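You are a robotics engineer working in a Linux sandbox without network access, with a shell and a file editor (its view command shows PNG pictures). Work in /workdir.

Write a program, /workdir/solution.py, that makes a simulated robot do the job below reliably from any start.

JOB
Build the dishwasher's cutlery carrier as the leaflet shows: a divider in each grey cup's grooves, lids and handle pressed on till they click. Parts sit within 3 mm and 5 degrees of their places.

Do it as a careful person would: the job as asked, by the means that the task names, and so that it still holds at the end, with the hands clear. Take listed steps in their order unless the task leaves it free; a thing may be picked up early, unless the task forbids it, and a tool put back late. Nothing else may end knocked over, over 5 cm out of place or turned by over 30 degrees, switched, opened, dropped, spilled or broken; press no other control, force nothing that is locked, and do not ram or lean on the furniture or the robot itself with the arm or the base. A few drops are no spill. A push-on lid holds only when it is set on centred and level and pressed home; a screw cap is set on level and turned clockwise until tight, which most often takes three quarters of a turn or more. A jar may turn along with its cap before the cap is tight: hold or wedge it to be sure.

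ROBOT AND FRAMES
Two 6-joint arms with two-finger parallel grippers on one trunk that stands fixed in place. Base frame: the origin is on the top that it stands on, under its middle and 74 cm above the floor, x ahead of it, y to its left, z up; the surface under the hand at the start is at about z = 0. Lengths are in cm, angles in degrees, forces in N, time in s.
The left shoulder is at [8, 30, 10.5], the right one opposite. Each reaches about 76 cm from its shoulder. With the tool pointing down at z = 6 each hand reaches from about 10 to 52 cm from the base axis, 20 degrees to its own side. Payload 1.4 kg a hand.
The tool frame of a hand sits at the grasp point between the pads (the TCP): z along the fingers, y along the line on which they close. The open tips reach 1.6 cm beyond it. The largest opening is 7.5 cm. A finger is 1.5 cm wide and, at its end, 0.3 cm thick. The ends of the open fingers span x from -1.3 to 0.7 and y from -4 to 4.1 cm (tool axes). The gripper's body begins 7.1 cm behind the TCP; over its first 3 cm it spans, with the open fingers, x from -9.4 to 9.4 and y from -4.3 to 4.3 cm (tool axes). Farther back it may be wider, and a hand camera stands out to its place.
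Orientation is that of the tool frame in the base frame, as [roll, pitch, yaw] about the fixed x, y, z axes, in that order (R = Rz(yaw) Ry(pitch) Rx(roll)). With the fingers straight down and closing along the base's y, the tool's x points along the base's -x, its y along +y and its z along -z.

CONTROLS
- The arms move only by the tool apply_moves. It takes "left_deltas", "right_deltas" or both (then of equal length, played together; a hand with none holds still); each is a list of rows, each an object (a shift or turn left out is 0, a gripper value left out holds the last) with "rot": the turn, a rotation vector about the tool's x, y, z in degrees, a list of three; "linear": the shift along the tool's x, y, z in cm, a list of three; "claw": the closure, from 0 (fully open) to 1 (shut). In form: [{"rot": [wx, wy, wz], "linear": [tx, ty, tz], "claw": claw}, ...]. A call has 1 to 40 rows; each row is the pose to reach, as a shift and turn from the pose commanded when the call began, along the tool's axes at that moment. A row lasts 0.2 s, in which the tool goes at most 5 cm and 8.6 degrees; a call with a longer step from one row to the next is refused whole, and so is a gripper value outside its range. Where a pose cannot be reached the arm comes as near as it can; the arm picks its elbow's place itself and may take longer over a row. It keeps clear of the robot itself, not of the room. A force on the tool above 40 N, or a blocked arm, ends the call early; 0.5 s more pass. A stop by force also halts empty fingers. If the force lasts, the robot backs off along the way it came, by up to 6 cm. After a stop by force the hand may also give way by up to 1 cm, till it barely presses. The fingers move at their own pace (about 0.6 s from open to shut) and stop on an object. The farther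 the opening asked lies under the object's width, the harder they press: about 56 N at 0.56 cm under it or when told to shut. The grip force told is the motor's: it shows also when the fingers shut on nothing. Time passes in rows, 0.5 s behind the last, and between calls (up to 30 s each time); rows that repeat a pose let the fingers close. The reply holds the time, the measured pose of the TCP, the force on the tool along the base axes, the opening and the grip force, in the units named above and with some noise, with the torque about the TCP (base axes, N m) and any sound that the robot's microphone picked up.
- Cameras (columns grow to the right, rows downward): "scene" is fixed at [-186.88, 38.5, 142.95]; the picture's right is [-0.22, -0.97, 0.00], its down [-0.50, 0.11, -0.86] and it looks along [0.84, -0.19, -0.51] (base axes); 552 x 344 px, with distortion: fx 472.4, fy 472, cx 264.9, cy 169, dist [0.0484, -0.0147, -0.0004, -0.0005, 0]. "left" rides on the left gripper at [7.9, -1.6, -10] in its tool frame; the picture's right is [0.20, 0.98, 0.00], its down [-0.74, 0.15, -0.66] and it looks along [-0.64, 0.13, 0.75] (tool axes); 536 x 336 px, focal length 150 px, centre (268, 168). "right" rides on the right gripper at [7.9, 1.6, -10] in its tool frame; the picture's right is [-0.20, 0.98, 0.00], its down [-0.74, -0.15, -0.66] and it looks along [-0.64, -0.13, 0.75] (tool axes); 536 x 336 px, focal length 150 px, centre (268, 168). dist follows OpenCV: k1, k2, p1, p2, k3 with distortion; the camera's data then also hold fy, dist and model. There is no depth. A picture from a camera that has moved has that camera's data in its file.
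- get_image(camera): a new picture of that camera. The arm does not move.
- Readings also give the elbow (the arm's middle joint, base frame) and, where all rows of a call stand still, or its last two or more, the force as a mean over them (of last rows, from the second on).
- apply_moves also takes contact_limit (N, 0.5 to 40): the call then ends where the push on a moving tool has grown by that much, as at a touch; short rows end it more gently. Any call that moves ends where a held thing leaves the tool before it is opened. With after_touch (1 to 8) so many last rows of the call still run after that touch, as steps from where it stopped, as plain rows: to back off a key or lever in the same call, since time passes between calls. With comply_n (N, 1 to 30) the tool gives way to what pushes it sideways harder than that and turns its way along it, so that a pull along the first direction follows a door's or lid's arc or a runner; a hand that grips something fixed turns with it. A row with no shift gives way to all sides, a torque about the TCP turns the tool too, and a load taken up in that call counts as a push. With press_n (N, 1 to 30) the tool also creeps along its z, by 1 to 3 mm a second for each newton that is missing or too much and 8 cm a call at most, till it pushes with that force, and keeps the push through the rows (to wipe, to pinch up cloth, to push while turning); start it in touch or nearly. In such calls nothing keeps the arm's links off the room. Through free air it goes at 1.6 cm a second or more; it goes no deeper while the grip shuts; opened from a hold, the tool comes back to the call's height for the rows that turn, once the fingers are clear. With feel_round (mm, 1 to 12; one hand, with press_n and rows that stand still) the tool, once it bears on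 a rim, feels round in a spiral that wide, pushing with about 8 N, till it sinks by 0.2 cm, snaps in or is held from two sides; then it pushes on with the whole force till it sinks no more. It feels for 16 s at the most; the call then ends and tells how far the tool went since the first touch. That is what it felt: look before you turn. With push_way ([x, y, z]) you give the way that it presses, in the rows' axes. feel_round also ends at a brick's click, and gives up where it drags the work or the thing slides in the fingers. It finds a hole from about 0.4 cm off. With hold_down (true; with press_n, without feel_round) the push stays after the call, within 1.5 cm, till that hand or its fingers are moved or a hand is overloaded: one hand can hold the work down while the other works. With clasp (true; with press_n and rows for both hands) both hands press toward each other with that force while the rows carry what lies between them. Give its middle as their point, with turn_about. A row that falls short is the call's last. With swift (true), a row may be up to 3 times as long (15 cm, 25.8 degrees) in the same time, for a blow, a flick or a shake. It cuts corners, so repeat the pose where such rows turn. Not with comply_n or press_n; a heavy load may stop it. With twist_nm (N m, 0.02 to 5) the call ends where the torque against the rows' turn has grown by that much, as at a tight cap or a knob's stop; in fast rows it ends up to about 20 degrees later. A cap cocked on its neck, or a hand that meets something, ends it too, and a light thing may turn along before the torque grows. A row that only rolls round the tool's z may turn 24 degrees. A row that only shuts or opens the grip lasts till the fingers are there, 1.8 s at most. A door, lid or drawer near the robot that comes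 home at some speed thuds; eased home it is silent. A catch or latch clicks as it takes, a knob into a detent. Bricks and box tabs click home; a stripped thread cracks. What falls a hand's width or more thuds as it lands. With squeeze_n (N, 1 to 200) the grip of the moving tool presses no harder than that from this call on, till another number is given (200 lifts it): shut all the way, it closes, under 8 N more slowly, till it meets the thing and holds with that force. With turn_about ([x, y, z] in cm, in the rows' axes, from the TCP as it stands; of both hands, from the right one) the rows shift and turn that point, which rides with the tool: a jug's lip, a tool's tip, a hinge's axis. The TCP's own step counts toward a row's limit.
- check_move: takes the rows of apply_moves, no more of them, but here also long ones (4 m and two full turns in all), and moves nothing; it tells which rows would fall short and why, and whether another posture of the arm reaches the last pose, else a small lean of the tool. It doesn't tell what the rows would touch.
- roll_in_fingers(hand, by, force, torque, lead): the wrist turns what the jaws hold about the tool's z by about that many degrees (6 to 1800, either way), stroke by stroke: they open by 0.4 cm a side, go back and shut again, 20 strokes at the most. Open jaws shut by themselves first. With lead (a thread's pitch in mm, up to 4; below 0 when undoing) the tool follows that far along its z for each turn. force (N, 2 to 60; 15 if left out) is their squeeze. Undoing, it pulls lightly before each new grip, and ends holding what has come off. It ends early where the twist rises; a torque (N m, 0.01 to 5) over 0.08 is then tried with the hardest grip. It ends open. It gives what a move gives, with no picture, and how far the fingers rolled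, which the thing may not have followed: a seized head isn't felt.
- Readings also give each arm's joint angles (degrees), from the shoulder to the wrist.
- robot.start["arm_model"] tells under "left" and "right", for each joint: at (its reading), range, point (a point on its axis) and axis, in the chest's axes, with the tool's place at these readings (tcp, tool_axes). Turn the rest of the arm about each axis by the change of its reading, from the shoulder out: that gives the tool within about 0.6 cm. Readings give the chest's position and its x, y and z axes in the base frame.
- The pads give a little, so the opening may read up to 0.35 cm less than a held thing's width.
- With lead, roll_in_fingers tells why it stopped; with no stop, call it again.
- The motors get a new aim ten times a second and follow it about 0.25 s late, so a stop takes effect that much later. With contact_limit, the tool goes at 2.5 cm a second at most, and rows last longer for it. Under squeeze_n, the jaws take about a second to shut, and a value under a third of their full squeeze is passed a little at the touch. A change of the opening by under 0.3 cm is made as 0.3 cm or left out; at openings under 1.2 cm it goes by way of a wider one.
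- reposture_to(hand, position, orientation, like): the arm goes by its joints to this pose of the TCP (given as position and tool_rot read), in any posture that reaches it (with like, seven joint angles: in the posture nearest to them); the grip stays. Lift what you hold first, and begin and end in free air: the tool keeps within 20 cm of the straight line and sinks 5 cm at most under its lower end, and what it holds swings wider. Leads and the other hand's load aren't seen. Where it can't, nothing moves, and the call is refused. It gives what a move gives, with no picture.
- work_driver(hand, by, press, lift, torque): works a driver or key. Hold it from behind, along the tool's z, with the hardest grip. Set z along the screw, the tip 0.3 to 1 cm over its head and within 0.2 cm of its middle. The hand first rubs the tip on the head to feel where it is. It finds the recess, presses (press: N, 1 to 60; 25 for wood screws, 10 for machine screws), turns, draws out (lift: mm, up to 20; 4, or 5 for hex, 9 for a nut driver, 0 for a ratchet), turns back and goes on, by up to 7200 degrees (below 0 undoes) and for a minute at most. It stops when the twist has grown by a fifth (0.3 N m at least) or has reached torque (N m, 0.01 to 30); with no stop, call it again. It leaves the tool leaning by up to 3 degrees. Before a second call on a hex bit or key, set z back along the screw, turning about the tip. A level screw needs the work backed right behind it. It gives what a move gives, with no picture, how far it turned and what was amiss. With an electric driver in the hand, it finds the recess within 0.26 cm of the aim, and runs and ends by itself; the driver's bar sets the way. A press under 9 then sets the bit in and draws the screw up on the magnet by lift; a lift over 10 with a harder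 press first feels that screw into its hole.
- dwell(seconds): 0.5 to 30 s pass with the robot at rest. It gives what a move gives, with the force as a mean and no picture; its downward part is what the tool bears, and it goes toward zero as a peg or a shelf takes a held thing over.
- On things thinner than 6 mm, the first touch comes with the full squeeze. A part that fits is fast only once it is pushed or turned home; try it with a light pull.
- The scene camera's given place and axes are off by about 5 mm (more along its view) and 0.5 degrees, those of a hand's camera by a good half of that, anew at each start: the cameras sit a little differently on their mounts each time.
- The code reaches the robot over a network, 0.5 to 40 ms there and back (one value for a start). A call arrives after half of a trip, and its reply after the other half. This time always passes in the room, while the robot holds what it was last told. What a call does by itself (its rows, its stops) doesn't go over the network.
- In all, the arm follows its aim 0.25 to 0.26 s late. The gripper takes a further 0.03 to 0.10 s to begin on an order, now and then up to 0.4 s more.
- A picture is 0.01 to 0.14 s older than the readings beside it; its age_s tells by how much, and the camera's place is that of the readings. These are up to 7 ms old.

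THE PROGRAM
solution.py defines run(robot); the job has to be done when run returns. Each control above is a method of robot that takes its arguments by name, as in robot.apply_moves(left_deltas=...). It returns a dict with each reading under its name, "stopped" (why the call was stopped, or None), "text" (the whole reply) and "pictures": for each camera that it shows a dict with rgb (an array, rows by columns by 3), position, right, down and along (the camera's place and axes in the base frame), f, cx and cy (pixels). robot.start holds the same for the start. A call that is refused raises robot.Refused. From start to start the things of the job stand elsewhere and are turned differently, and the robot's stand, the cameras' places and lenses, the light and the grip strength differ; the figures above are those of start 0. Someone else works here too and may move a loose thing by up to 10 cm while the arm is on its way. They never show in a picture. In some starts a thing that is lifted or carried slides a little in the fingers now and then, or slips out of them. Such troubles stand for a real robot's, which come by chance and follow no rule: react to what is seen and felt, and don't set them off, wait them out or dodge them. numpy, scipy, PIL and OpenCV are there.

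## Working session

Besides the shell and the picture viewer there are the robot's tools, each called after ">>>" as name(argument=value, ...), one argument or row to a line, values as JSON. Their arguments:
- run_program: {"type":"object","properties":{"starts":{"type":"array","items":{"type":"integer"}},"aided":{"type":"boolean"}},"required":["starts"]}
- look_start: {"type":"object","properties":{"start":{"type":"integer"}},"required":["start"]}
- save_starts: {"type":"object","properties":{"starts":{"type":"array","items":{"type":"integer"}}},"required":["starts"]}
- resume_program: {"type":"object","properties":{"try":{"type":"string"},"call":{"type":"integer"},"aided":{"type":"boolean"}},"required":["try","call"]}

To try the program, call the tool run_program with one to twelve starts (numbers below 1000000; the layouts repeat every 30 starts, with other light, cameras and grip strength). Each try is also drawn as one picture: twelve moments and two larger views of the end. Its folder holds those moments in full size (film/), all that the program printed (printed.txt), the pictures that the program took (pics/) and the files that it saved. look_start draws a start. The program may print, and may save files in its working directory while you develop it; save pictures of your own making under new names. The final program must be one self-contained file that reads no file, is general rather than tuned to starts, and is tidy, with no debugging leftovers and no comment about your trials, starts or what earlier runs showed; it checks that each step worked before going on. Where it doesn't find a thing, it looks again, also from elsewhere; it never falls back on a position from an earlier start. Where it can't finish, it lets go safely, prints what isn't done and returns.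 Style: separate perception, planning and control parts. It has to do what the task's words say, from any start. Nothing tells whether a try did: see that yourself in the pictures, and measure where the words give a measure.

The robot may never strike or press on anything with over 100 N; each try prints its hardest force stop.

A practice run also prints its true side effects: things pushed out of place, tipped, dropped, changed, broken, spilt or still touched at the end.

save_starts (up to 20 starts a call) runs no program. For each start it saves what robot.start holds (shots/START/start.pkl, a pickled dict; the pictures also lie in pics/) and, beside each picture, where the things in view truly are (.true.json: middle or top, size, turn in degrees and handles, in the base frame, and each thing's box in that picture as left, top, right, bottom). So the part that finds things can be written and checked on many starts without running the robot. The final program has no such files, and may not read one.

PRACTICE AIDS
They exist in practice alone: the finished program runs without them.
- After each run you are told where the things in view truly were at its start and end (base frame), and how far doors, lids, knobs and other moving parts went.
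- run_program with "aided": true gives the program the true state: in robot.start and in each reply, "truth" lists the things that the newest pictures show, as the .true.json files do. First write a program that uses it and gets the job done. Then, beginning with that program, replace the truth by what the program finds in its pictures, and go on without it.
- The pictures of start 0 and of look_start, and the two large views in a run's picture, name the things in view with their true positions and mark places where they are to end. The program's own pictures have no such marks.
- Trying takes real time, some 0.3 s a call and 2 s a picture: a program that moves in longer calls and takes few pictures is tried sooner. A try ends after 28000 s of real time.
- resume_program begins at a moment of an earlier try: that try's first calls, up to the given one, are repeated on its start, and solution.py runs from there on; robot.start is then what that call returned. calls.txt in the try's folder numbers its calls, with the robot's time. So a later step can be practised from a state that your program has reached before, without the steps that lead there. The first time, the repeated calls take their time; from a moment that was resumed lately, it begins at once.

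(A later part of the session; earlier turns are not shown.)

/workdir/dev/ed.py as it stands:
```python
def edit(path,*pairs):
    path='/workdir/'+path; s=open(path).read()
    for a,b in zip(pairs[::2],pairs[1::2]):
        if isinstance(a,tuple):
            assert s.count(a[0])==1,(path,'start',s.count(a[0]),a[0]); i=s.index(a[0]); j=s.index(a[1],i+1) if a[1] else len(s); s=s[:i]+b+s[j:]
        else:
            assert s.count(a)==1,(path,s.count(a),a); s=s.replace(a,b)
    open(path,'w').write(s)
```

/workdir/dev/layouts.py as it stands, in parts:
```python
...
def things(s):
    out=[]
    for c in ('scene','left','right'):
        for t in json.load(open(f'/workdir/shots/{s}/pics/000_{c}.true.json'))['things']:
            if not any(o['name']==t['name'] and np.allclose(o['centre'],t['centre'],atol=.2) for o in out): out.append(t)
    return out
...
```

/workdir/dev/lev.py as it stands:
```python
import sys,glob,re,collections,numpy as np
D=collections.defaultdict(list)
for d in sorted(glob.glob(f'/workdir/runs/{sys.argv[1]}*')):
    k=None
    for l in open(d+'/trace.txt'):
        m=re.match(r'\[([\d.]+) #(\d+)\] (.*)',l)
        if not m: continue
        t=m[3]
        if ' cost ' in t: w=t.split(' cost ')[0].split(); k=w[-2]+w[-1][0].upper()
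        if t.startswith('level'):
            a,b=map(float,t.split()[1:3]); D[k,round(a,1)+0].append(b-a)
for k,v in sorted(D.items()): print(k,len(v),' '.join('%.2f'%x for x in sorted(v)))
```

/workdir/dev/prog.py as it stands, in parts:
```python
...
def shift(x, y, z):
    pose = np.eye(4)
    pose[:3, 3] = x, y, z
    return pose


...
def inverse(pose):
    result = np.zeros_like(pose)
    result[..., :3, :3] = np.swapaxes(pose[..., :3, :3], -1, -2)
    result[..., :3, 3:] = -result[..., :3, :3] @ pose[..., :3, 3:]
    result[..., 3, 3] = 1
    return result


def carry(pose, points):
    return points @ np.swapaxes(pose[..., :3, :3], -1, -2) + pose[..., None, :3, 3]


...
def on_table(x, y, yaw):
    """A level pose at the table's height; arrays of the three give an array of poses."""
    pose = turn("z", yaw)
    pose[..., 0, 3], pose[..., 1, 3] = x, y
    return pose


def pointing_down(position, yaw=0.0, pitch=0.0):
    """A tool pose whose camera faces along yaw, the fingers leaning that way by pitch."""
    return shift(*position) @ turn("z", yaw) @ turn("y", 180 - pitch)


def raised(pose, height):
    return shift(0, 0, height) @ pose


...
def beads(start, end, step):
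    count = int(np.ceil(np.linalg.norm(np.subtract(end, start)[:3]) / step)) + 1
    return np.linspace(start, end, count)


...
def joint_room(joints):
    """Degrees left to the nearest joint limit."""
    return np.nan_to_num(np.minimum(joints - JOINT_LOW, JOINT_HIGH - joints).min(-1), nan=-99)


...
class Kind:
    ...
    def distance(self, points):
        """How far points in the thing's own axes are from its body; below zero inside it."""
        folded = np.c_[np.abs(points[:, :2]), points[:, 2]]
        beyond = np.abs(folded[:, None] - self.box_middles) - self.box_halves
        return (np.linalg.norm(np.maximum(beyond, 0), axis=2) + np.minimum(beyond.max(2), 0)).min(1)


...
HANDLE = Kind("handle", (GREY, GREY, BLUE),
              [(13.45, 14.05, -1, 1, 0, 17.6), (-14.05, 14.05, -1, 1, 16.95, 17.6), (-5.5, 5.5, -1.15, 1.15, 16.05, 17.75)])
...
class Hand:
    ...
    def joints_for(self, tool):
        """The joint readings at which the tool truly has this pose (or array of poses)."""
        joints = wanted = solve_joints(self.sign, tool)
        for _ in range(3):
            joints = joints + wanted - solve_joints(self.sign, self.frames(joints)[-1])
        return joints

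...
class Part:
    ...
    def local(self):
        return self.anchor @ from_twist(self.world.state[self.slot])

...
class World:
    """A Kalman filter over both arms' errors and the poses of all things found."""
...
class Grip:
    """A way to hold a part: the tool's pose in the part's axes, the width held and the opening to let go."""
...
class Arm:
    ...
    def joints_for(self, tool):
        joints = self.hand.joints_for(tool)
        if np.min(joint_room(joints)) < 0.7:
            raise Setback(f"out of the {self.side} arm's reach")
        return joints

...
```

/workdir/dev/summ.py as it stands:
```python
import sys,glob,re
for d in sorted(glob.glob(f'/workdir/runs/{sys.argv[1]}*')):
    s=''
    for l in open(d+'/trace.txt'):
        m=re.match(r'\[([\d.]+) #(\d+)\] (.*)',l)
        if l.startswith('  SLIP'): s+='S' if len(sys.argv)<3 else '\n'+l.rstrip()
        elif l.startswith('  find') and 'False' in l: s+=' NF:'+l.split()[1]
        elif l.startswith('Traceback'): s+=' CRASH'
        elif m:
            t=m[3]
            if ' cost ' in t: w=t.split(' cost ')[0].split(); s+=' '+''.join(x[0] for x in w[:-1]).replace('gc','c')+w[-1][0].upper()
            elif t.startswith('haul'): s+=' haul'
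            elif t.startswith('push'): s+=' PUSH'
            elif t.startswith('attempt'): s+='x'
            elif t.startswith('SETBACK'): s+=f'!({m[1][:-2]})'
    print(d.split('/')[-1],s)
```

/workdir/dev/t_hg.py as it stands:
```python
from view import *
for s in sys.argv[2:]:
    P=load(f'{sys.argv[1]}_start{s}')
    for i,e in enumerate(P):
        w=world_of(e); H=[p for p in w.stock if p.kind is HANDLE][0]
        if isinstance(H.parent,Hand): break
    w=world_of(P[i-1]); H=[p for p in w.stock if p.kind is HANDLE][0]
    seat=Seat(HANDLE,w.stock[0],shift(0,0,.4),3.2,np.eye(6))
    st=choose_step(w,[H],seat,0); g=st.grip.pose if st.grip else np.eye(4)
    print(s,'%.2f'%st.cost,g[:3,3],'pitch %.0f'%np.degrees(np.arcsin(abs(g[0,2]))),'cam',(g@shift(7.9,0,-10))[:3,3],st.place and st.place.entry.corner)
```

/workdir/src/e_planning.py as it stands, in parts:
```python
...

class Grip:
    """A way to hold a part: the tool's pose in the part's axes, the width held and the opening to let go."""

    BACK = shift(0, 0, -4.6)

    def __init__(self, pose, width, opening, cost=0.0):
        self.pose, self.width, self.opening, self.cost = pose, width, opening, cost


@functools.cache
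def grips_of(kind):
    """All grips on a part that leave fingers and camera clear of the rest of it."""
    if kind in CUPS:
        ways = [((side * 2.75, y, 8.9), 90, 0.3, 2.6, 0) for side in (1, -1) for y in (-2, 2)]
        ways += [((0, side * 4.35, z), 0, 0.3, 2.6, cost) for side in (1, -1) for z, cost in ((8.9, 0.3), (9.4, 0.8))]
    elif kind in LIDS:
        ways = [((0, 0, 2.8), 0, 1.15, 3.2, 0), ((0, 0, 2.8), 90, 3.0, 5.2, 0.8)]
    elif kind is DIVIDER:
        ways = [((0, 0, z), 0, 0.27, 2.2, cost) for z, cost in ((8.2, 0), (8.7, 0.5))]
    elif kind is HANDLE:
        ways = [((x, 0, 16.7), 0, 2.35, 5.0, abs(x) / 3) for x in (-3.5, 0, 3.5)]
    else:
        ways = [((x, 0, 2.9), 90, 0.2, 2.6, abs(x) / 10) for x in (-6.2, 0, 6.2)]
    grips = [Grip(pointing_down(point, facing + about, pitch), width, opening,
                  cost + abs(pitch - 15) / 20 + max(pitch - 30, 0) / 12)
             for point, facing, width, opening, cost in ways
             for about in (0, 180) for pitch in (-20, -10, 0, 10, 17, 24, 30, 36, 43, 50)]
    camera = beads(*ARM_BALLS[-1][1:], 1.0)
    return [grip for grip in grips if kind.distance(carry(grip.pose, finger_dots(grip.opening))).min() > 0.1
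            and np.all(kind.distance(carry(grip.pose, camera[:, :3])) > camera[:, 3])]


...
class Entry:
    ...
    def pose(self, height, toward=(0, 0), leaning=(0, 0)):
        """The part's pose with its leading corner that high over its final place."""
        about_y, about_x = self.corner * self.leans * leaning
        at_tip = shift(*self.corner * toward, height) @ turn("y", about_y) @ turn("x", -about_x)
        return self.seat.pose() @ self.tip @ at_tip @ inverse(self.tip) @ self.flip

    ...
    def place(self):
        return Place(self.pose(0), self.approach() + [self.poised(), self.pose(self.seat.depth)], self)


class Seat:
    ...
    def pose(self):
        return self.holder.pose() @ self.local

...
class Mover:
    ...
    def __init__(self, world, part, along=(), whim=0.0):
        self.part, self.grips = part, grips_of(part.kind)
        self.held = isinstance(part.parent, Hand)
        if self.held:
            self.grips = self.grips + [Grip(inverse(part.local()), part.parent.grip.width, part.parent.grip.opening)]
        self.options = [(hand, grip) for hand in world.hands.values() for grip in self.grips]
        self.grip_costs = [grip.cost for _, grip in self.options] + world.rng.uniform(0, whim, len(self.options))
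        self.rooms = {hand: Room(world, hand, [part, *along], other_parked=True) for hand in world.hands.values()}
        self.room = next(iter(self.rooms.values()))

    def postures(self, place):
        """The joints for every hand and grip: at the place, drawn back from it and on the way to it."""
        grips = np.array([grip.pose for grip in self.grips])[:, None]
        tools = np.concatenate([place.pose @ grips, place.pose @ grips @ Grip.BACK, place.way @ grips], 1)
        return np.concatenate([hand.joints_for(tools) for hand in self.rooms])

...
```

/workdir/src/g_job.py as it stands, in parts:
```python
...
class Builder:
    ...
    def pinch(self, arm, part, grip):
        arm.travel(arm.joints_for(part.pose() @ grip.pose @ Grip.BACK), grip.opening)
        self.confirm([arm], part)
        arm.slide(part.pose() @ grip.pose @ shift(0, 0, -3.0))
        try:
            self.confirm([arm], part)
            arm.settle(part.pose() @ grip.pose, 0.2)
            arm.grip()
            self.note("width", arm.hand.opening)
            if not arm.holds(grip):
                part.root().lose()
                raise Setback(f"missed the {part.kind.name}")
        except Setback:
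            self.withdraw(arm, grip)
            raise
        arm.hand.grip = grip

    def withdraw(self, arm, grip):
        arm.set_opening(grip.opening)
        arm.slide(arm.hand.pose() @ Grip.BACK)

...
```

```bash
cd /workdir/dev && cat > t_x.py <<'EOF'
from view import *
w=World(); h=w.hands['right']
cam=beads(*ARM_BALLS[-1][1:],1.0)
for k in (24,12,10,22,26,7,19,18):
    t=[t for t in things(k) if t['name']=='carrier handle'][0]; T=on_table(*t['centre'][:2],t['yaw'])@shift(0,0,1.2)
    print(k,t['centre'][:2])
    for x,z in ((-4.5,16.4),(0,16.4),(4.5,16.4),(10,16.9)):
        row=''
        for pitch in (24,30,36,40,43,50,58):
            g=pointing_down((x,0,z),0,pitch)
            r=[joint_room(h.joints_for(P)) for P in (T@g,raised(T,2.6)@g,T@g@Grip.BACK)]
            c=(HANDLE.distance(carry(g,cam[:,:3]))-cam[:,3]).min()
            row+=' |%3.0f%3.0f%3.0f%s'%(*r,' ' if c>0 else '*')
        print('  x=%5.1f'%x,row)
EOF
python3 t_x.py
```

```text
24 [23.3, -63.8]
  x= -4.5  |  2 -5-11  |  3 -4-10  |  4 -2 -9  |  5 -2 -9  |  5 -1 -9  |  5 -1-10  |  4 -2-12 
  x=  0.0  |  4 -3 -9  |  7 -0 -6  |  9  3 -3  | 11  4 -2* | 12  6 -1* | 15  8  0* | 17 11  0*
  x=  4.5  |  5 -3 -9  |  9  2 -3  | 13  7  1  | 16  9  4* | 18 12  6* | 23 17  9* | 28 22 13 
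  x= 10.0  |  2 -9-19  |  9  0 -4  | 15  8  3  | 19 12  8* | 22 15 11* | 30 23 18* | 37 33 25*
12 [31.2, -62.3]
  x= -4.5  | 10  3 -2  | 15  9  4  | 20 14  9  | 23 17 12  | 26 20 14  | 32 26 19  | 36 33 24 
  x=  0.0  | 10  2 -3  | 16  9  5  | 23 16 12  | 27 20 16* | 30 24 19* | 38 32 26* | 39 39 35*
  x=  4.5  |  7 -4 -9  | 16  7  4  | 23 16 13  | 29 22 19* | 33 26 23* | 42 36 32* | 43 43 40 
  x= 10.0  |-99-99-99  |  8-99-99  | 20 10  9  | 27 19 18* | 32 24 23* | 43 37 35* | 48 48 45*
10 [33.5, -65.2]
  x= -4.5  |  1 -9-18  |  6 -2 -8  | 11  4 -2  | 14  7  2  | 16 10  4  | 22 15  9  | 28 22 13 
  x=  0.0  | -2-99-99  |  6 -5-10  | 13  5  0  | 17 10  5* | 20 13  9* | 28 21 16* | 36 31 24*
  x=  4.5  |-99-99-99  |  2-99-99  | 13  2 -1  | 18 10  7* | 22 15 11* | 32 25 21* | 39 37 32 
  x= 10.0  |-99-99-99  |-99-99-99  |-99-99-99  | 13-99-99* | 20  7  9* | 33 25 24* | 43 40 38*
22 [39.6, -63.7]
  x= -4.5  | 10  0 -3  | 19 11  9  | 28 21 18  | 33 27 24  | 38 31 28  | 48 42 39  | 48 48 45 
  x=  0.0  | -2-99-99  | 15  3  3  | 26 18 17  | 32 25 24* | 37 31 29* | 49 43 41* | 52 52 49*
  x=  4.5  |-99-99-99  |-99-99-99  | 20-99 10  | 29 20 21* | 35 27 28* | 48 42 42* | 55 55 52 
  x= 10.0  |-99-99-99  |-99-99-99  |-99-99-99  |-99-99-99* | 20-99 14* | 42 33 38* | 59 53 56*
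26 [35.2, -64.9]
  x= -4.5  |  9  1 -4  | 17  9  6  | 24 17 13  | 29 22 18  | 32 26 22  | 41 35 30  | 42 42 38 
  x=  0.0  |  4-99-99  | 15  6  3  | 24 16 14  | 29 23 20* | 34 27 24* | 44 38 35* | 46 46 42*
  x=  4.5  |-99-99-99  |  8-99-99  | 21 11 11  | 28 20 19* | 33 26 25* | 45 39 37* | 49 49 46 
  x= 10.0  |-99-99-99  |-99-99-99  |-99-99-99  | 18-99  7* | 27 13 19* | 42 35 36* | 53 52 50*
7 [28.1, -52.7]
  x= -4.5  | 11  5 -0  | 13  7  2  | 16 10  3  | 17 11  4  | 18 12  4  | 20 14  4  | 21 15  2 
  x=  0.0  | 14  8  3  | 18 12  6  | 21 15  9  | 24 18 11* | 26 20 13* | 30 24 15* | 35 30 18*
  x=  4.5  | 16  9  5  | 21 15 10  | 26 20 15  | 29 23 18* | 32 26 20* | 38 33 25* | 39 39 32 
  x= 10.0  | 14  7  3  | 21 15 11  | 28 22 18  | 33 26 22* | 36 30 26* | 45 39 34* | 45 45 41*
19 [28.0, -54.2]
  x= -4.5  | 16 10  5  | 20 15  9  | 25 19 13  | 27 22 15  | 29 24 16  | 34 29 19  | 37 35 22 
  x=  0.0  | 18 12  8  | 24 18 13  | 29 23 18  | 33 27 22* | 36 30 24* | 43 37 30* | 43 43 37*
  x=  4.5  | 19 12  8  | 25 19 15  | 32 26 22  | 37 31 26* | 40 34 30* | 49 43 38* | 48 48 44 
  x= 10.0  | 16  8  5  | 24 17 14  | 32 26 23  | 38 32 29* | 42 36 33* | 52 46 43* | 54 54 50*
18 [27.0, -33.0]
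  x= -4.5  | 13  8  3  | 17 12  5  | 20 15  7  | 22 17  8  | 23 19  8  | 26 22  4  | 27 23 -9 
  x=  0.0  | 19 13  8  | 23 18 12  | 28 23 16  | 31 26 19* | 33 28 21* | 38 34 24* | 37 39 27*
  x=  4.5  | 22 17 12  | 28 22 17  | 34 28 23  | 38 32 27* | 41 35 29* | 47 42 35* | 40 46 40 
  x= 10.0  | 23 17 13  | 30 24 20  | 37 32 27  | 42 36 32* | 46 40 35* | 53 49 44* | 45 51 48*
```

```bash
cd /workdir/dev && cat > e1.py <<'EOF'
from ed import edit
edit('src/e_planning.py',
 ('class Grip:','@functools.cache'),
'''class Grip:
    """A way to hold a part: the tool's pose in the part's axes, the width held, the opening and the way back."""

    def __init__(self, kind, pose, width, opening, cost=0.0):
        self.pose, self.width, self.opening, self.cost = pose, width, opening, cost
        self.back = inverse(pose) @ raised(pose, 3.4) if kind is HANDLE else shift(0, 0, -4.6)


''',
 '((x, 0, 16.7), 0, 2.35, 5.0, abs(x) / 3) for x in (-3.5, 0, 3.5)]','((x, 0, 16.5), 0, 2.35, 5.0, abs(x) / 3) for x in (-4.3, 0, 4.3)]',
 '''        ways = [((0, 0, z), 0, 0.27, 2.2, cost) for z, cost in ((8.2, 0), (8.7, 0.5))]
    elif kind is HANDLE:
''','''        ways = [((0, 0, z), 0, 0.27, 2.2, cost) for z, cost in ((8.2, 0), (8.7, 0.5))]
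    else:
''',
 '''    else:
        ways = [((x, 0, 2.9), 90, 0.2, 2.6, abs(x) / 10) for x in (-6.2, 0, 6.2)]
''','',
 'Grip(pointing_down(point','Grip(kind, pointing_down(point',
 '''            self.grips = self.grips + [Grip(inverse(part.local()), part.parent.grip.width, part.parent.grip.opening)]
''','''            grip = part.parent.grip
            self.grips = self.grips + [Grip(part.kind, inverse(part.local()), grip.width, grip.opening)]
''',
 '''        grips = np.array([grip.pose for grip in self.grips])[:, None]
        tools = np.concatenate([place.pose @ grips, place.pose @ grips @ Grip.BACK, place.way @ grips], 1)
''','''        tools = np.array([[place.pose @ grip.pose, place.pose @ grip.pose @ grip.back, *place.way @ grip.pose]
                          for grip in self.grips])
''')
edit('src/g_job.py',
 'part.pose() @ grip.pose @ Grip.BACK','part.pose() @ grip.pose @ grip.back',
 'part.pose() @ grip.pose @ shift(0, 0, -3.0)','part.pose() @ grip.pose @ shift(*0.65 * grip.back[:3, 3])',
 'arm.hand.pose() @ Grip.BACK','arm.hand.pose() @ grip.back')
EOF
python3 e1.py && python3 build.py && grep -n "Mover(" ../src/*.py && python3 t_hg.py 013 33 37 40 44 49 50 54; (python3 t_plan.py "range(0,30,2)" > p0.txt &  python3 t_plan.py "range(1,30,2)" > p1.txt; wait; sort -n p0.txt p1.txt | sed 's/  */ /g')
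```

```text
../src/e_planning.py:362:    movers = [Mover(world, part, whim=whim) for part in parts]
../src/e_planning.py:402:    movers = [(Mover(world, part).taking, Mover(world, part, members)) for part in members if part.kind is not DIVIDER]
../src/e_planning.py:410:            mover = Mover(world, lids[0])
../src/g_job.py:202:        step = Mover(self.world, part).direct([place])
../src/g_job.py:284:        mover = Mover(self.world, part)
33 2.62 [ 0.   0.  16.5] pitch 24 cam [-11.28   0.    22.42] [-1  1]
37 3.54 [ 0.   0.  16.5] pitch 30 cam [-11.84   0.    21.21] [-1  1]
40 7.56 [-4.3  0.  16.5] pitch 43 cam [-16.9    0.    18.43] [1 1]
44 2.60 [ 0.   0.  16.5] pitch 30 cam [-11.84   0.    21.21] [-1  1]
49 2.87 [ 0.   0.  16.5] pitch 24 cam [-11.28   0.    22.42] [-1  1]
50 2.14 [ 0.   0.  16.5] pitch 30 cam [-11.84   0.    21.21] [-1  1]
54 6.60 [ 4.3  0.  16.5] pitch 36 cam [-7.97  0.   19.95] [-1  1]
 0 l-17/1.6 r-17/1.8 r-30/3.3 (r>16,14) r-17/1.6 r-17/2.0 r-17/2.1 r-17/2.5 r-17/2.0 r-17/2.2 r-17/2.5 r-17/3.1 r-24/2.6 7s
 1 r-17/1.6 l-17/3.1 l-17/2.6 (l>16,8) r-24/1.6 r-17/2.4 r-17/2.9 (l>16,10) [r2 21,-12,177>22,-8,66] r-10/3.4 r-17/2.2 l-17/2.5 r-30/3.4 (l>18,14) r-17/1.9 r-24/2.2 15s
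 2 l-17/1.9 l-30/3.4 (l>16,6) r-17/1.4 (l>16,10) r-17/1.4 r-24/2.1 r-17/2.1 r-17/2.7 r-17/2.2 r-17/2.3 r-17/2.6 r-17/3.3 r-24/2.9 8s
 3 r-17/1.6 r-17/2.8 (l>24,8) r-17/1.7 (l>22,10) r-17/3.0 r-17/2.1 r-17/2.4 [r2 18,-16,86>22,-10,86] r-17/2.5 r-17/2.1 r-17/2.2 (r>36,-22) r-17/2.0 r-17/3.7 r-24/2.6 13s
 4 l-17/1.8 l-17/2.3 r-30/2.7 l-30/3.2 r-24/2.1 r-24/2.2 r-17/2.5 l-17/1.7 l-17/1.9 r-17/2.3 l-24/3.1 r-30/3.0 5s
 5 l-17/1.5 r-17/1.8 r-30/2.9 r-36/4.5 r-17/1.9 r-17/2.0 r-17/2.4 r-17/2.0 r-17/2.2 r-17/2.5 r-24/3.7 r-24/2.4 5s
 6 l-17/1.5 r-17/1.8 (l>16,10) r-17/1.6 r-24/3.8 r-17/2.1 r-17/2.2 r-17/3.4 r-17/2.2 r-17/2.4 r-17/2.8 r-17/4.2 r-30/3.2 8s
 7 r-17/1.6 r-17/2.7 (l>20,4) r-10/1.9 r-10/2.7 r-17/2.6 [l2 21,-20,92>22,-10,86] r-17/2.5 r-24/3.2 r-17/2.0 r-17/2.3 r-17/2.5 r-17/3.0 r-30/3.4 10s
 8 r-17/1.6 r-17/2.3 r-10/2.6 (l>22,2) r-10/2.0 r-17/2.6 [r2 22,-22,87>22,-10,86] r-17/2.3 r-17/2.7 r-17/2.1 r-17/2.2 r-17/2.5 r-17/3.0 r-24/2.9 9s
 9 r-17/1.7 r-30/2.9 r-30/3.6 (l>16,4) r-10/1.9 r-17/2.6 r-24/3.4 [r2 21,-15,90>22,-10,86] r-10/4.1 r-17/2.0 r-17/2.2 r-17/4.0 r-17/3.2 r-24/2.7 9s
10 r-10/2.0 r-10/2.9 (r>22,2) r-17/1.2 r-17/1.7 [r2 23,-32,85>22,-10,86] r-17/2.3 r-17/2.4 r-17/2.6 r-17/2.2 r-17/2.3 r-17/2.5 r-17/3.2 r-43/7.6 10s
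11 l-17/1.7 l-17/2.1 (l>16,8) r-17/1.6 r-30/3.8 r-24/2.3 r-17/2.4 r-17/2.7 r-17/2.0 r-17/2.1 r-17/2.3 r-17/2.7 r-24/2.4 6s
12 r-17/1.4 r-17/1.7 r-17/1.8 r-17/1.4 [r2 29,-30,89>22,-10,86] r-24/2.4 r-17/2.4 r-17/2.8 r-17/2.2 r-17/2.3 r-17/2.5 r-17/2.7 r-30/3.7 8s
13 l-17/1.8 l-24/1.9 l-17/3.4 l-30/3.2 r-24/2.3 r-24/2.3 r-17/2.5 l-17/1.7 r-17/2.1 r-17/2.6 l-24/2.6 r-24/2.6 5s
14 l-17/1.3 r-24/2.8 r-24/3.7 (l>22,10) r-17/2.0 r-17/1.8 r-17/1.8 r-17/2.1 r-17/2.1 r-17/2.1 r-17/2.3 r-17/2.8 r-24/2.4 7s
15 r-17/1.6 r-17/2.3 (l>16,0) r-17/1.6 r-30/2.7 r-17/2.2 r-17/2.4 [r1 26,-15,90>22,-10,86] r-17/2.3 r-17/1.9 r-17/2.2 r-17/3.8 r-24/3.6 r-24/2.6 10s
16 l-17/1.5 r-24/2.6 r-24/2.7 (l>18,14) r-17/2.2 r-17/1.9 r-17/2.1 r-10/4.2 l-17/1.7 l-17/1.9 r-17/2.4 r-17/3.6 r-24/2.6 6s
17 l-17/1.5 r-24/2.2 r-30/4.0 (l>28,6) r-17/1.3 r-17/2.3 r-17/3.0 [r2 23,-14,100>22,-10,86] r-17/4.3 l-17/2.1 r-17/2.3 r-17/2.5 r-17/3.1 r-24/2.5 9s
18 l-17/1.4 l-17/1.8 r-17/2.2 l-24/4.3 r-30/4.3 r-24/2.8 r-17/2.9 l-17/2.2 l-17/2.4 l-30/2.7 l-24/3.9 r-30/2.7 6s
19 r-17/1.9 r-30/3.1 (l>16,-4) r-17/1.5 r-17/1.6 r-17/2.4 (l>34,14) [r2 24,-23,82>22,-10,86] r-17/2.2 r-17/2.7 r-17/2.1 r-17/2.3 r-17/2.6 r-17/4.2 r-24/2.9 14s
20 r-17/1.5 l-17/2.5 (l>18,14) r-17/1.9 r-36/5.0 r-17/1.7 r-17/1.8 r-10/3.8 r-17/1.9 r-10/4.9 (l>34,12) r-24/2.1 r-17/2.8 r-24/2.4 9s
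21 r-17/1.6 r-17/2.5 (l>30,0) r-17/1.1 r-24/2.4 r-24/4.1 [r2 26,-22,100>22,-10,86] r-17/2.3 r-17/2.6 r-17/2.2 r-17/2.3 r-17/2.6 r-17/3.6 r-30/3.1 9s
22 r-17/1.5 r-17/1.7 r-24/5.0 r-17/1.3 [r2 23,-31,81>22,-10,76] r-17/2.2 r-17/2.2 r-17/2.6 r-17/2.0 r-17/2.2 r-17/2.4 r-17/2.8 r-36/3.6 8s
23 l-17/1.5 l-17/2.1 r-30/3.2 l-30/5.1 r-24/2.4 r-24/2.5 r-17/3.4 l-17/1.8 l-24/2.3 r-17/2.6 l-24/4.0 r-30/2.8 6s
24 r-17/1.2 r-17/1.3 r-0/3.4 r-17/2.2 [r2 26,-30,90>22,-10,86] r-17/2.3 r-17/2.3 r-17/2.7 r-17/2.1 r-17/2.3 r-17/2.5 r-17/3.1 r-36/7.0 9s
25 r-17/1.8 r-10/2.4 (l>16,2) r-17/1.3 r-24/2.6 r-17/2.7 [r2 26,-20,90>22,-10,86] r-17/2.5 r-17/3.0 r-17/2.1 r-17/2.2 r-17/2.5 r-17/3.3 r-24/3.1 9s
26 r-17/1.5 r-17/1.6 (r>22,2) r-17/1.2 r-17/1.5 [r2 24,-29,97>22,-10,86] r-17/2.2 r-17/2.3 r-17/2.8 r-17/2.0 r-17/2.3 r-17/2.5 r-17/3.1 r-36/4.0 9s
27 r-17/1.3 r-30/3.1 (l>18,4) r-17/1.5 r-17/2.3 r-17/2.4 [l2 22,-20,95>22,-10,86] r-17/2.4 r-17/3.6 r-17/2.0 r-17/2.2 r-17/2.4 r-17/3.3 r-24/2.9 8s
28 r-17/1.7 r-17/2.5 (r>16,2) r-17/1.0 r-17/1.5 r-17/2.6 [r2 24,-20,98>22,-10,86] r-17/2.2 r-17/2.7 r-17/2.2 r-17/2.3 r-17/2.5 r-17/3.0 r-30/3.1 10s
29 r-17/1.5 r-17/1.6 (l>20,6) r-17/1.1 r-24/2.4 r-17/2.5 [r2 23,-19,101>22,-10,86] r-17/2.3 r-17/3.6 r-17/1.6 r-17/1.9 r-17/2.4 r-17/3.3 r-24/2.8 9s
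```

>>> run_program(
  starts=[32,33,37,54,40,34,48,52],
  aided=true,
)

```text
start 32: the program ran to its end; ended at 569 s after 339 calls; force stops 0; side effects: none; picture: runs/014_start32/film.png
truly, at the start (base frame, cm): carrier frame middle [25.1, -11.6, 1.8], turned 88.0 degrees; cutlery cup middle [31.4, 11.9, 5.0], turned -85.0 degrees; divider middle [26.7, -33.1, 5.7], turned 1.0 degrees; cutlery cup middle [55.8, 16.7, 5.0], turned 177.0 degrees; divider middle [34.5, -32.9, 5.7], turned 1.0 degrees; cutlery cup middle [-0.5, 14.8, 5.0], turned 150.0 degrees; divider middle [42.3, -32.7, 5.7], turned 1.0 degrees; small-parts cup middle [33.0, 21.3, 5.0], turned -73.0 degrees; slotted lid middle [39.5, -24.0, 1.3], turned -94.0 degrees; slotted lid middle [41.6, -6.2, 1.3], turned -89.0 degrees; slotted lid middle [37.7, -14.6, 1.3], turned -80.0 degrees; mesh lid middle [40.1, 2.9, 1.3], turned -94.0 degrees; carrier handle middle [29.4, -44.6, 10.1], turned -2.0 degrees; hot handle middle [38.9, 34.0, 1.3], turned -70.0 degrees; divider stand middle [34.5, -32.9, 1.5], turned 1.0 degrees; bell cover middle [29.9, 35.0, 1.4], turned -90.0 degrees
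truly, at the end (base frame, cm): carrier frame middle [25.1, -11.7, 1.8], turned 88.0 degrees; cutlery cup middle [25.3, -2.3, 5.4], turned -92.0 degrees; divider middle [25.0, -14.7, 5.2], turned 88.0 degrees; cutlery cup middle [25.1, -8.6, 5.4], turned 88.0 degrees; divider middle [25.2, -8.6, 5.2], turned 88.0 degrees; cutlery cup middle [25.0, -14.8, 5.4], turned 88.0 degrees; divider middle [25.3, -2.3, 5.2], turned 88.0 degrees; small-parts cup middle [24.8, -21.1, 5.4], turned 88.0 degrees; slotted lid middle [25.1, -8.6, 11.1], turned -92.0 degrees; slotted lid middle [25.3, -2.3, 11.1], turned -92.0 degrees; slotted lid middle [25.0, -14.8, 11.1], turned -92.0 degrees; mesh lid middle [24.8, -21.1, 11.1], turned -92.0 degrees; carrier handle middle [25.1, -11.7, 9.3], turned 88.0 degrees; bonnet nut middle [22.4, 35.0, 0.8], turned -90.0 degrees; bell cover middle [29.9, 35.0, 1.4], turned -90.0 degrees; bonnet nut middle [22.4, 43.5, 0.8], turned -90.0 degrees
The carrier is built.
calls 339 sim 569.1 real 1273 cpu 125

start 33: the program ran to its end; ended at 646 s after 374 calls; force stops 0; side effects: none; picture: runs/014_start33/film.png
truly, at the start (base frame, cm): carrier frame middle [18.5, -15.5, 1.8], turned -94.0 degrees; cutlery cup middle [22.8, 9.2, 5.0], turned 58.0 degrees; divider middle [30.4, -35.3, 5.7], turned 0.0 degrees; cutlery cup middle [55.4, 22.9, 5.0], turned 37.0 degrees; divider middle [38.2, -35.3, 5.7], turned 0.0 degrees; cutlery cup middle [6.8, 14.3, 5.0], turned 126.0 degrees; divider middle [46.0, -35.3, 5.7], turned 0.0 degrees; small-parts cup middle [38.0, 14.1, 5.0], turned -83.0 degrees; slotted lid middle [42.6, -21.0, 1.3], turned -100.0 degrees; slotted lid middle [36.9, -8.8, 1.3], turned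 -90.0 degrees; slotted lid middle [31.6, -18.6, 1.3], turned 172.0 degrees; mesh lid middle [40.8, 4.3, 1.3], turned -72.0 degrees; carrier handle middle [35.3, -44.2, 10.1], turned 1.0 degrees; hot handle middle [38.9, 34.0, 1.3], turned -70.0 degrees; divider stand middle [38.2, -35.3, 1.5], turned 0.0 degrees; bell cover middle [29.9, 35.0, 1.4], turned -90.0 degrees
truly, at the end (base frame, cm): carrier frame middle [21.3, -11.1, 1.8], turned -94.0 degrees; cutlery cup middle [22.0, -1.8, 5.4], turned 85.0 degrees; divider middle [22.0, -1.8, 5.2], turned 85.0 degrees; cutlery cup middle [21.1, -14.1, 5.4], turned -95.0 degrees; divider middle [21.0, -14.1, 5.2], turned 85.0 degrees; cutlery cup middle [21.6, -7.9, 5.4], turned 86.0 degrees; divider middle [21.6, -7.9, 5.2], turned 85.0 degrees; small-parts cup middle [20.7, -20.3, 5.4], turned -94.0 degrees; slotted lid middle [21.6, -7.9, 11.1], turned -94.0 degrees; slotted lid middle [22.0, -1.8, 11.1], turned -95.0 degrees; slotted lid middle [21.1, -14.1, 11.1], turned -95.0 degrees; mesh lid middle [20.7, -20.3, 11.1], turned -94.0 degrees; carrier handle middle [21.3, -11.1, 9.3], turned 86.0 degrees; bonnet nut middle [22.4, 35.0, 0.8], turned -90.0 degrees; bonnet nut middle [22.4, 43.5, 0.8], turned -90.0 degrees; bell cover middle [29.9, 35.0, 1.4], turned -90.0 degrees
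Setback: the grey cup is not where it was
The carrier is built.
calls 374 sim 645.6 real 1410 cpu 142

start 37: the program ran to its end; ended at 1099 s after 456 calls; force stops 0; side effects: none; picture: runs/014_start37/film.png
truly, at the start (base frame, cm): carrier frame middle [20.8, -20.3, 1.8], turned -88.0 degrees; cutlery cup middle [28.0, 11.8, 5.0], turned -165.0 degrees; divider middle [21.6, -43.5, 5.7], turned 0.0 degrees; cutlery cup middle [43.1, 12.0, 5.0], turned 135.0 degrees; divider middle [29.4, -43.5, 5.7], turned 0.0 degrees; cutlery cup middle [15.4, 8.6, 5.0], turned -52.0 degrees; divider middle [37.2, -43.5, 5.7], turned 0.0 degrees; small-parts cup middle [34.7, 0.9, 5.0], turned -91.0 degrees; slotted lid middle [36.9, -34.9, 1.3], turned -95.0 degrees; slotted lid middle [37.3, -16.0, 1.3], turned -98.0 degrees; slotted lid middle [39.1, -26.1, 1.3], turned -89.0 degrees; mesh lid middle [34.1, -7.5, 1.3], turned 91.0 degrees; carrier handle middle [28.1, -52.7, 10.1], turned 7.0 degrees; dome nut middle [41.4, 29.0, 1.1], turned -90.0 degrees; filter housing middle [20.4, -72.0, 6.0], turned -90.0 degrees; cold handle middle [33.9, 34.0, 1.3], turned -35.0 degrees
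truly, at the end (base frame, cm): carrier frame middle [21.4, -10.7, 1.8], turned -94.0 degrees; cutlery cup middle [21.6, -7.6, 5.4], turned -94.0 degrees; divider middle [22.5, -39.2, 2.6], turned -85.0 degrees; cutlery cup middle [21.2, -13.8, 5.4], turned 86.0 degrees; divider middle [22.0, -1.4, 5.2], turned 86.0 degrees; cutlery cup middle [22.0, -1.4, 5.4], turned -94.0 degrees; divider middle [21.6, -7.5, 5.2], turned 86.0 degrees; small-parts cup middle [20.8, -20.0, 5.4], turned -93.0 degrees; slotted lid middle [36.9, -34.9, 1.3], turned -95.0 degrees; slotted lid middle [37.3, -16.0, 1.3], turned -98.0 degrees; slotted lid middle [39.1, -26.1, 1.3], turned -89.0 degrees; mesh lid middle [34.1, -7.5, 1.3], turned 91.0 degrees; carrier handle middle [28.1, -52.7, 10.1], turned 7.0 degrees; bell cover middle [24.9, 33.5, 1.4], turned -90.0 degrees; divider stand middle [29.4, -43.3, 1.5], turned 0.0 degrees; bonnet nut middle [17.4, 33.5, 0.8], turned -90.0 degrees
Setback: missed the grey cup
Setback: the divider slipped out of the fingers
Setback: cannot find the divider
Setback: no way to seat a divider
Setback: no way to seat a divider
Setback: no way to seat a divider
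Setback: no way to seat a divider
Setback: missed the grey cup
Setback: missed the grey cup
Setback: no way to seat a divider
Setback: no way to seat a divider
Setback: no way to seat a divider
Setback: no way to seat a divider
Not in place: mesh lid, slotted lid, slotted lid, slotted lid, divider, handle, grey cup
calls 456 sim 1099.2 real 1755 cpu 242

start 54: the program ran to its end; ended at 596 s after 330 calls; force stops 0; side effects: none; picture: runs/014_start54/film.png
truly, at the start (base frame, cm): carrier frame middle [25.9, -30.0, 1.8], turned -90.0 degrees; cutlery cup middle [4.3, -15.8, 5.0], turned 108.0 degrees; cutlery cup middle [25.7, 2.8, 5.0], turned 127.0 degrees; divider middle [31.2, -53.1, 5.7], turned 2.0 degrees; cutlery cup middle [14.8, -14.2, 5.0], turned 177.0 degrees; divider middle [39.0, -52.9, 5.7], turned 2.0 degrees; small-parts cup middle [13.5, 7.6, 5.0], turned 72.0 degrees; slotted lid middle [40.2, -43.6, 1.3], turned -90.0 degrees; slotted lid middle [41.3, -27.6, 1.3], turned -91.0 degrees; slotted lid middle [40.7, -35.9, 1.3], turned -90.0 degrees; mesh lid middle [40.7, -14.1, 1.3], turned -82.0 degrees; carrier handle middle [23.3, -63.8, 10.1], turned 4.0 degrees; cold handle middle [38.9, 24.0, 1.3], turned -35.0 degrees; bell cover middle [29.9, 23.5, 1.4], turned -90.0 degrees; dome nut middle [46.4, 19.0, 1.1], turned -90.0 degrees; hot handle middle [38.9, 14.0, 1.3], turned -70.0 degrees
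truly, at the end (base frame, cm): carrier frame middle [22.2, -11.4, 1.8], turned -92.0 degrees; cutlery cup middle [22.1, -14.5, 5.4], turned -93.0 degrees; cutlery cup middle [22.5, -2.0, 5.4], turned 88.0 degrees; divider middle [22.5, -2.0, 5.2], turned 88.0 degrees; cutlery cup middle [22.3, -8.3, 5.4], turned 87.0 degrees; divider middle [22.3, -8.2, 5.2], turned 88.0 degrees; small-parts cup middle [21.8, -20.7, 5.4], turned -92.0 degrees; slotted lid middle [22.5, -2.0, 11.1], turned 88.0 degrees; slotted lid middle [22.3, -8.3, 11.1], turned -93.0 degrees; slotted lid middle [22.1, -14.5, 11.1], turned 87.0 degrees; mesh lid middle [21.8, -20.7, 11.1], turned -92.0 degrees; carrier handle middle [22.2, -11.4, 9.3], turned 88.0 degrees; faucet base middle [35.4, 46.0, 6.3], turned -90.0 degrees; bell cover middle [29.9, 23.5, 1.4], turned -90.0 degrees; divider stand middle [31.2, -53.2, 1.5], turned 1.0 degrees; cold handle middle [38.9, 24.0, 1.3], turned -35.0 degrees
The carrier is built.
calls 330 sim 595.8 real 1344 cpu 120

start 40: the program ran to its end; ended at 598 s after 338 calls; force stops 0; side effects: none; picture: runs/014_start40/film.png
truly, at the start (base frame, cm): carrier frame middle [23.2, -31.9, 1.8], turned -95.0 degrees; cutlery cup middle [8.3, -15.8, 5.0], turned 85.0 degrees; divider middle [25.9, -53.5, 5.7], turned 3.0 degrees; cutlery cup middle [54.3, 0.3, 5.0], turned 135.0 degrees; divider middle [33.7, -53.2, 5.7], turned 3.0 degrees; cutlery cup middle [15.3, -1.9, 5.0], turned 85.0 degrees; divider middle [41.5, -52.8, 5.7], turned 3.0 degrees; small-parts cup middle [31.8, -9.8, 5.0], turned -109.0 degrees; slotted lid middle [41.6, -44.1, 1.3], turned -102.0 degrees; slotted lid middle [37.4, -25.5, 1.3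], turned -81.0 degrees; slotted lid middle [43.0, -35.1, 1.3], turned -93.0 degrees; mesh lid middle [45.9, -16.6, 1.3], turned -88.0 degrees; carrier handle middle [33.5, -65.2, 10.1], turned 4.0 degrees; cold handle middle [38.9, 24.0, 1.3], turned -35.0 degrees; bell cover middle [29.9, 23.5, 1.4], turned -90.0 degrees; dome nut middle [46.4, 19.0, 1.1], turned -90.0 degrees
truly, at the end (base frame, cm): carrier frame middle [22.8, -10.5, 1.8], turned -94.0 degrees; cutlery cup middle [22.9, -7.4, 5.4], turned 86.0 degrees; cutlery cup middle [22.5, -13.6, 5.4], turned 86.0 degrees; divider middle [23.3, -1.1, 5.2], turned 86.0 degrees; cutlery cup middle [23.3, -1.1, 5.4], turned 86.0 degrees; divider middle [22.9, -7.3, 5.2], turned 86.0 degrees; small-parts cup middle [22.2, -19.8, 5.4], turned -93.0 degrees; slotted lid middle [22.9, -7.4, 11.1], turned 86.0 degrees; slotted lid middle [23.3, -1.1, 11.1], turned -94.0 degrees; slotted lid middle [22.5, -13.6, 11.1], turned 86.0 degrees; mesh lid middle [22.2, -19.8, 11.1], turned -93.0 degrees; carrier handle middle [22.8, -10.5, 9.3], turned 86.0 degrees; faucet base middle [35.4, 46.0, 6.3], turned -90.0 degrees; bell cover middle [29.9, 23.5, 1.4], turned -90.0 degrees; divider stand middle [33.7, -53.1, 1.5], turned 2.0 degrees; bell cover middle [29.9, 15.0, 1.4], turned -90.0 degrees
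Setback: the grey cup is not where it was
The carrier is built.
calls 338 sim 598.0 real 1325 cpu 121

start 34: the program ran to its end; ended at 653 s after 368 calls; force stops 0; side effects: none; picture: runs/014_start34/film.png
truly, at the start (base frame, cm): carrier frame middle [17.1, -2.6, 1.8], turned 113.0 degrees; cutlery cup middle [15.6, 19.9, 5.0], turned 24.0 degrees; divider middle [26.0, -23.3, 5.7], turned 14.0 degrees; cutlery cup middle [40.4, 33.5, 5.0], turned -98.0 degrees; divider middle [33.5, -21.4, 5.7], turned 13.0 degrees; cutlery cup middle [27.8, 28.5, 5.0], turned -135.0 degrees; small-parts cup middle [42.7, 22.7, 5.0], turned -177.0 degrees; slotted lid middle [33.3, -10.8, 1.3], turned -74.0 degrees; slotted lid middle [41.3, 4.2, 1.3], turned -98.0 degrees; slotted lid middle [41.3, -3.6, 1.3], turned -110.0 degrees; mesh lid middle [38.0, 12.3, 1.3], turned -78.0 degrees; carrier handle middle [37.6, -32.3, 10.2], turned 23.0 degrees; divider stand middle [33.6, -21.3, 1.5], turned 13.0 degrees; handle stand middle [37.3, -31.6, 1.7], turned 23.0 degrees; hot handle middle [38.9, 44.0, 1.3], turned -70.0 degrees; bell cover middle [29.9, 45.0, 1.4], turned -90.0 degrees
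truly, at the end (base frame, cm): carrier frame middle [17.1, -2.6, 1.8], turned 113.0 degrees; cutlery cup middle [18.3, -5.5, 5.4], turned -66.0 degrees; cutlery cup middle [15.8, 0.2, 5.4], turned 113.0 degrees; cutlery cup middle [13.3, 5.9, 5.4], turned 113.0 degrees; small-parts cup middle [20.8, -11.2, 5.4], turned 114.0 degrees; slotted lid middle [13.3, 5.9, 11.1], turned -67.0 degrees; slotted lid middle [15.8, 0.2, 11.1], turned -67.0 degrees; slotted lid middle [18.3, -5.5, 11.1], turned -66.0 degrees; mesh lid middle [20.8, -11.2, 11.1], turned -66.0 degrees; carrier handle middle [17.1, -2.6, 9.3], turned 113.0 degrees; filter housing middle [25.4, -52.0, 6.0], turned -90.0 degrees; filter housing middle [15.4, -52.0, 6.0], turned -90.0 degrees; bell cover middle [29.9, 45.0, 1.4], turned -90.0 degrees; filter housing middle [35.4, -52.0, 6.0], turned -90.0 degrees; handle stand middle [37.3, -31.6, 1.7], turned 23.0 degrees; divider stand middle [33.6, -21.3, 1.5], turned 13.0 degrees
Setback: the green cup is not where it was
The carrier is built.
calls 368 sim 653.2 real 1414 cpu 123

start 48: the program ran to its end; ended at 630 s after 372 calls; force stops 1, the hardest at 43 N; side effects: none; picture: runs/014_start48/film.png
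truly, at the start (base frame, cm): carrier frame middle [26.8, 0.7, 1.8], turned -85.0 degrees; cutlery cup middle [13.3, 4.2, 5.0], turned -137.0 degrees; divider middle [24.6, -22.7, 5.7], turned -1.0 degrees; cutlery cup middle [29.7, 34.8, 5.0], turned 169.0 degrees; divider middle [32.4, -22.8, 5.7], turned -1.0 degrees; cutlery cup middle [9.8, 15.9, 5.0], turned 127.0 degrees; divider middle [40.2, -22.9, 5.7], turned -1.0 degrees; small-parts cup middle [37.2, 23.4, 5.0], turned -124.0 degrees; slotted lid middle [40.0, -14.4, 1.3], turned -83.0 degrees; slotted lid middle [42.6, 3.8, 1.3], turned -81.0 degrees; slotted lid middle [40.1, -5.4, 1.3], turned -95.0 degrees; mesh lid middle [42.6, 13.3, 1.3], turned -91.0 degrees; carrier handle middle [27.0, -33.1, 10.1], turned 10.0 degrees; divider stand middle [32.4, -22.8, 1.5], turned -1.0 degrees; handle stand middle [27.0, -33.2, 1.7], turned 10.0 degrees; hot handle middle [38.9, 44.0, 1.3], turned -70.0 degrees
truly, at the end (base frame, cm): carrier frame middle [23.2, -6.3, 1.8], turned -102.0 degrees; cutlery cup middle [25.2, 2.8, 5.4], turned -102.0 degrees; divider middle [23.9, -3.2, 5.2], turned 77.0 degrees; cutlery cup middle [23.9, -3.3, 5.4], turned 77.0 degrees; divider middle [25.2, 2.9, 5.2], turned 78.0 degrees; cutlery cup middle [22.5, -9.4, 5.4], turned 78.0 degrees; divider middle [22.5, -9.4, 5.2], turned 78.0 degrees; small-parts cup middle [21.2, -15.5, 5.4], turned 78.0 degrees; slotted lid middle [23.9, -3.3, 11.1], turned -103.0 degrees; slotted lid middle [22.5, -9.4, 11.1], turned -102.0 degrees; slotted lid middle [25.2, 2.8, 11.1], turned -102.0 degrees; mesh lid middle [21.2, -15.5, 11.1], turned -103.0 degrees; carrier handle middle [23.2, -6.3, 9.3], turned 77.0 degrees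; filter housing middle [25.4, -52.0, 6.0], turned -90.0 degrees; filter housing middle [15.4, -52.0, 6.0], turned -90.0 degrees; bonnet nut middle [22.4, 45.0, 0.8], turned -90.0 degrees
Setback: the frame is not where it was
Setback: the right arm was stopped on its way
The carrier is built.
calls 372 sim 630.1 real 1447 cpu 132

start 52: the program ran to its end; ended at 568 s after 318 calls; force stops 0; side effects: none; picture: runs/014_start52/film.png
truly, at the start (base frame, cm): carrier frame middle [23.3, -30.6, 1.8], turned -99.0 degrees; cutlery cup middle [21.6, -8.1, 5.0], turned -85.0 degrees; divider middle [25.0, -52.8, 5.7], turned 2.0 degrees; cutlery cup middle [39.7, 3.6, 5.0], turned -171.0 degrees; divider middle [32.8, -52.5, 5.7], turned 2.0 degrees; cutlery cup middle [21.5, 4.1, 5.0], turned -77.0 degrees; divider middle [40.6, -52.2, 5.7], turned 2.0 degrees; small-parts cup middle [37.3, -8.2, 5.0], turned -66.0 degrees; slotted lid middle [36.8, -44.1, 1.3], turned -87.0 degrees; slotted lid middle [41.9, -25.2, 1.3], turned -87.0 degrees; slotted lid middle [45.2, -34.2, 1.3], turned -111.0 degrees; mesh lid middle [41.6, -17.3, 1.3], turned -87.0 degrees; carrier handle middle [39.6, -63.7, 10.1], turned -10.0 degrees; cold handle middle [38.9, 24.0, 1.3], turned -35.0 degrees; bell cover middle [29.9, 23.5, 1.4], turned -90.0 degrees; dome nut middle [46.4, 19.0, 1.1], turned -90.0 degrees
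truly, at the end (base frame, cm): carrier frame middle [22.6, -10.6, 1.8], turned -94.0 degrees; cutlery cup middle [23.3, -1.2, 5.4], turned -94.0 degrees; cutlery cup middle [22.4, -13.6, 5.4], turned 86.0 degrees; divider middle [22.9, -7.4, 5.2], turned 86.0 degrees; cutlery cup middle [22.9, -7.4, 5.4], turned -94.0 degrees; divider middle [23.3, -1.2, 5.2], turned 86.0 degrees; small-parts cup middle [21.9, -19.8, 5.4], turned -94.0 degrees; slotted lid middle [23.3, -1.2, 11.1], turned 86.0 degrees; slotted lid middle [22.4, -13.6, 11.1], turned 86.0 degrees; slotted lid middle [22.9, -7.4, 11.1], turned -94.0 degrees; mesh lid middle [21.9, -19.8, 11.1], turned -94.0 degrees; carrier handle middle [22.6, -10.6, 9.3], turned 86.0 degrees; faucet base middle [35.4, 46.0, 6.3], turned -90.0 degrees; bell cover middle [29.9, 23.5, 1.4], turned -90.0 degrees; divider stand middle [32.8, -52.4, 1.5], turned 2.0 degrees; bonnet nut middle [22.4, 15.0, 0.8], turned -90.0 degrees
The carrier is built.
calls 318 sim 567.9 real 1293 cpu 116
```

```bash
cd /workdir; python3 dev/summ.py 014; python3 dev/lev.py 014; grep -n -B12 -A6 "stopped on its way" runs/014_start48/trace.txt | cut -c1-220
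```

```text
014_start32  cL cL cL cR cL cR dR dR dR slR slR slR mlR hRS
014_start33  cR cR cL!(163) cL cR cL cRS dR dR haul dR slR slR slR slR mlR hRS
014_start34  cL cL cR cL!(195) cL dR PUSH dRS PUSH dR slL slL slR mlL hR PUSH
014_start37  cR cR cL cR cR dR haul!(299) haul dR!(369) NF:divider0S NF:divider0 NF:divider0!(464)S NF:divider0 NF:divider0 dR!(602) NF:divider0!(650)!(683) NF:divider0 NF:divider0S!(794) PUSH!(816) PUSH!(866) NF:divider0!(960)!(992)!(1022) NF:divider0SS!(1089)
014_start40  cR cR!(128) cR cR cR cR haul dR dR dR slR slR slR mlR hR
014_start48  cL cL cR cL haul dR dR dR slR slR slL mlRx!(486) mlR!(526) mlR mlR hR
014_start52  cR cR cR cR haul dR dR dR slR slR slR mlR hR
014_start54  cR cR cR cR haul dR dR dR slR slR slR mlR hRx
('cupL', 1.5) 8 -0.11 -0.10 -0.09 -0.08 -0.02 0.01 0.03 0.11
('cupR', 1.5) 24 -0.16 -0.11 -0.09 -0.07 -0.06 -0.06 -0.05 -0.03 -0.03 -0.02 -0.01 -0.01 0.00 0.00 0.03 0.04 0.04 0.05 0.05 0.05 0.06 0.08 0.11 0.14
('dividerR', 7.8) 23 -0.09 -0.07 -0.07 -0.06 -0.03 -0.03 -0.02 0.00 0.00 0.01 0.01 0.01 0.02 0.02 0.03 0.07 0.09 0.09 0.10 0.10 0.14 0.15 0.17
('dividerR', 8.8) 23 -0.12 -0.08 -0.07 -0.04 -0.03 -0.03 -0.02 -0.02 -0.02 -0.01 -0.01 -0.01 -0.01 0.00 0.00 0.00 0.00 0.01 0.02 0.04 0.06 0.07 0.09
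('handleR', 1.5) 8 -0.65 -0.11 -0.02 0.01 0.08 0.14 0.16 0.23
('lidL', 0.0) 4 0.13 0.16 0.20 0.26
('lidR', 0.0) 25 0.07 0.07 0.10 0.10 0.10 0.12 0.12 0.13 0.15 0.15 0.16 0.16 0.16 0.17 0.17 0.17 0.18 0.18 0.19 0.20 0.21 0.24 0.27 0.34 0.35
337-   #296 t=504.4 l rows=33 {} [25.11 14.5  28.45] F [-1.1  0.1  0.5] w 3.23 
338-  pic100 #297 t=504.4 l jump 0.07 0.18  others 0.96 0.00 0.00 0.00 0.00
339-   #298 t=505.3 r rows=2 {} [ 22.98 -39.19  26.17] F [-0.4 -0.3  0.5] w 1.12 
340-   #299 t=507.8 l rows=10 {} [11.59  6.83 28.04] F [-0.1  0.3 -0.5] w 3.23 
341-  pic101 #300 t=507.8 l jump 0.10 0.55  others 0.68 0.59 0.76 0.64 0.64
342-   #301 t=508.9 r rows=2 {} [ 22.98 -39.19  26.17] F [ 0.4 -0.4 -0.1] w 1.12 
343-   #302 t=512.1 l rows=13 {} [10.21 10.18 26.16] F [-0.7 -0.3 -1.1] w 3.23 
344-  pic102 #303 t=512.1 l jump 0.08 0.28  others 0.73 0.51 0.60 0.88 0.71
345-  find frame0 True 4 pics ['0.46', '0.21', '0.45'] [23.83 -6.42] 78 err [0.73 0.28] 7s
346-   #304 t=522.9 l rows=14 {} [24.15 38.5  26.11] F [ 0.4 -0.2 -0.2] w 3.23 
347-[522.9 #304] mesh lid right cost 1.93 [-0.02 -0.    2.85] [1 1]
348-   #305 t=526.0 r rows=17 {} [ 22.33 -26.26  20.46] F [-0.1  0.3  0.8] w 1.12 stops so far: 1, the hardest at 43 N | stopped in row 13 (right hand): the force on the tool passed its limit at 43 N (the readings are fr
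349:[526.0 #305] SETBACK Setback('the right arm was stopped on its way')
350-[526.0 #305] mesh lid right cost 0.75 [-0.02 -0.    2.85] [40.  2.]
351-   #306 t=530.9 r rows=16 {} [38.49  1.78  5.32] F [-0.8 -0.8  0.3] w 1.12 stops so far: 1, the hardest at 43 N
352-  pic103 #307 t=530.9 r jump 0.07 0.26  mesh_lid0:0.70/155/0.74 e=[0.89 0.41 0.01] 0.5 tilt 2.3/5 others 0.78 0.83 0.97 0.00 0.73
353-   #308 t=532.9 r rows=7 {} [38.49  2.05  2.32] F [-0.7  0.1  1.7] w 1.12 stops so far: 1, the hardest at 43 N
354-   #309 t=534.0 r rows=2 {} [38.49  2.09  2.21] F [ 0.2 -0.5  0.3] w 3.23 stops so far: 1, the hardest at 43 N
355-   #310 t=535.9 r rows=7 {} [36.64  1.09  6.02] F [ 1.2  0.5 -0.9] w 3.23 stops so far: 1, the hardest at 43 N
```

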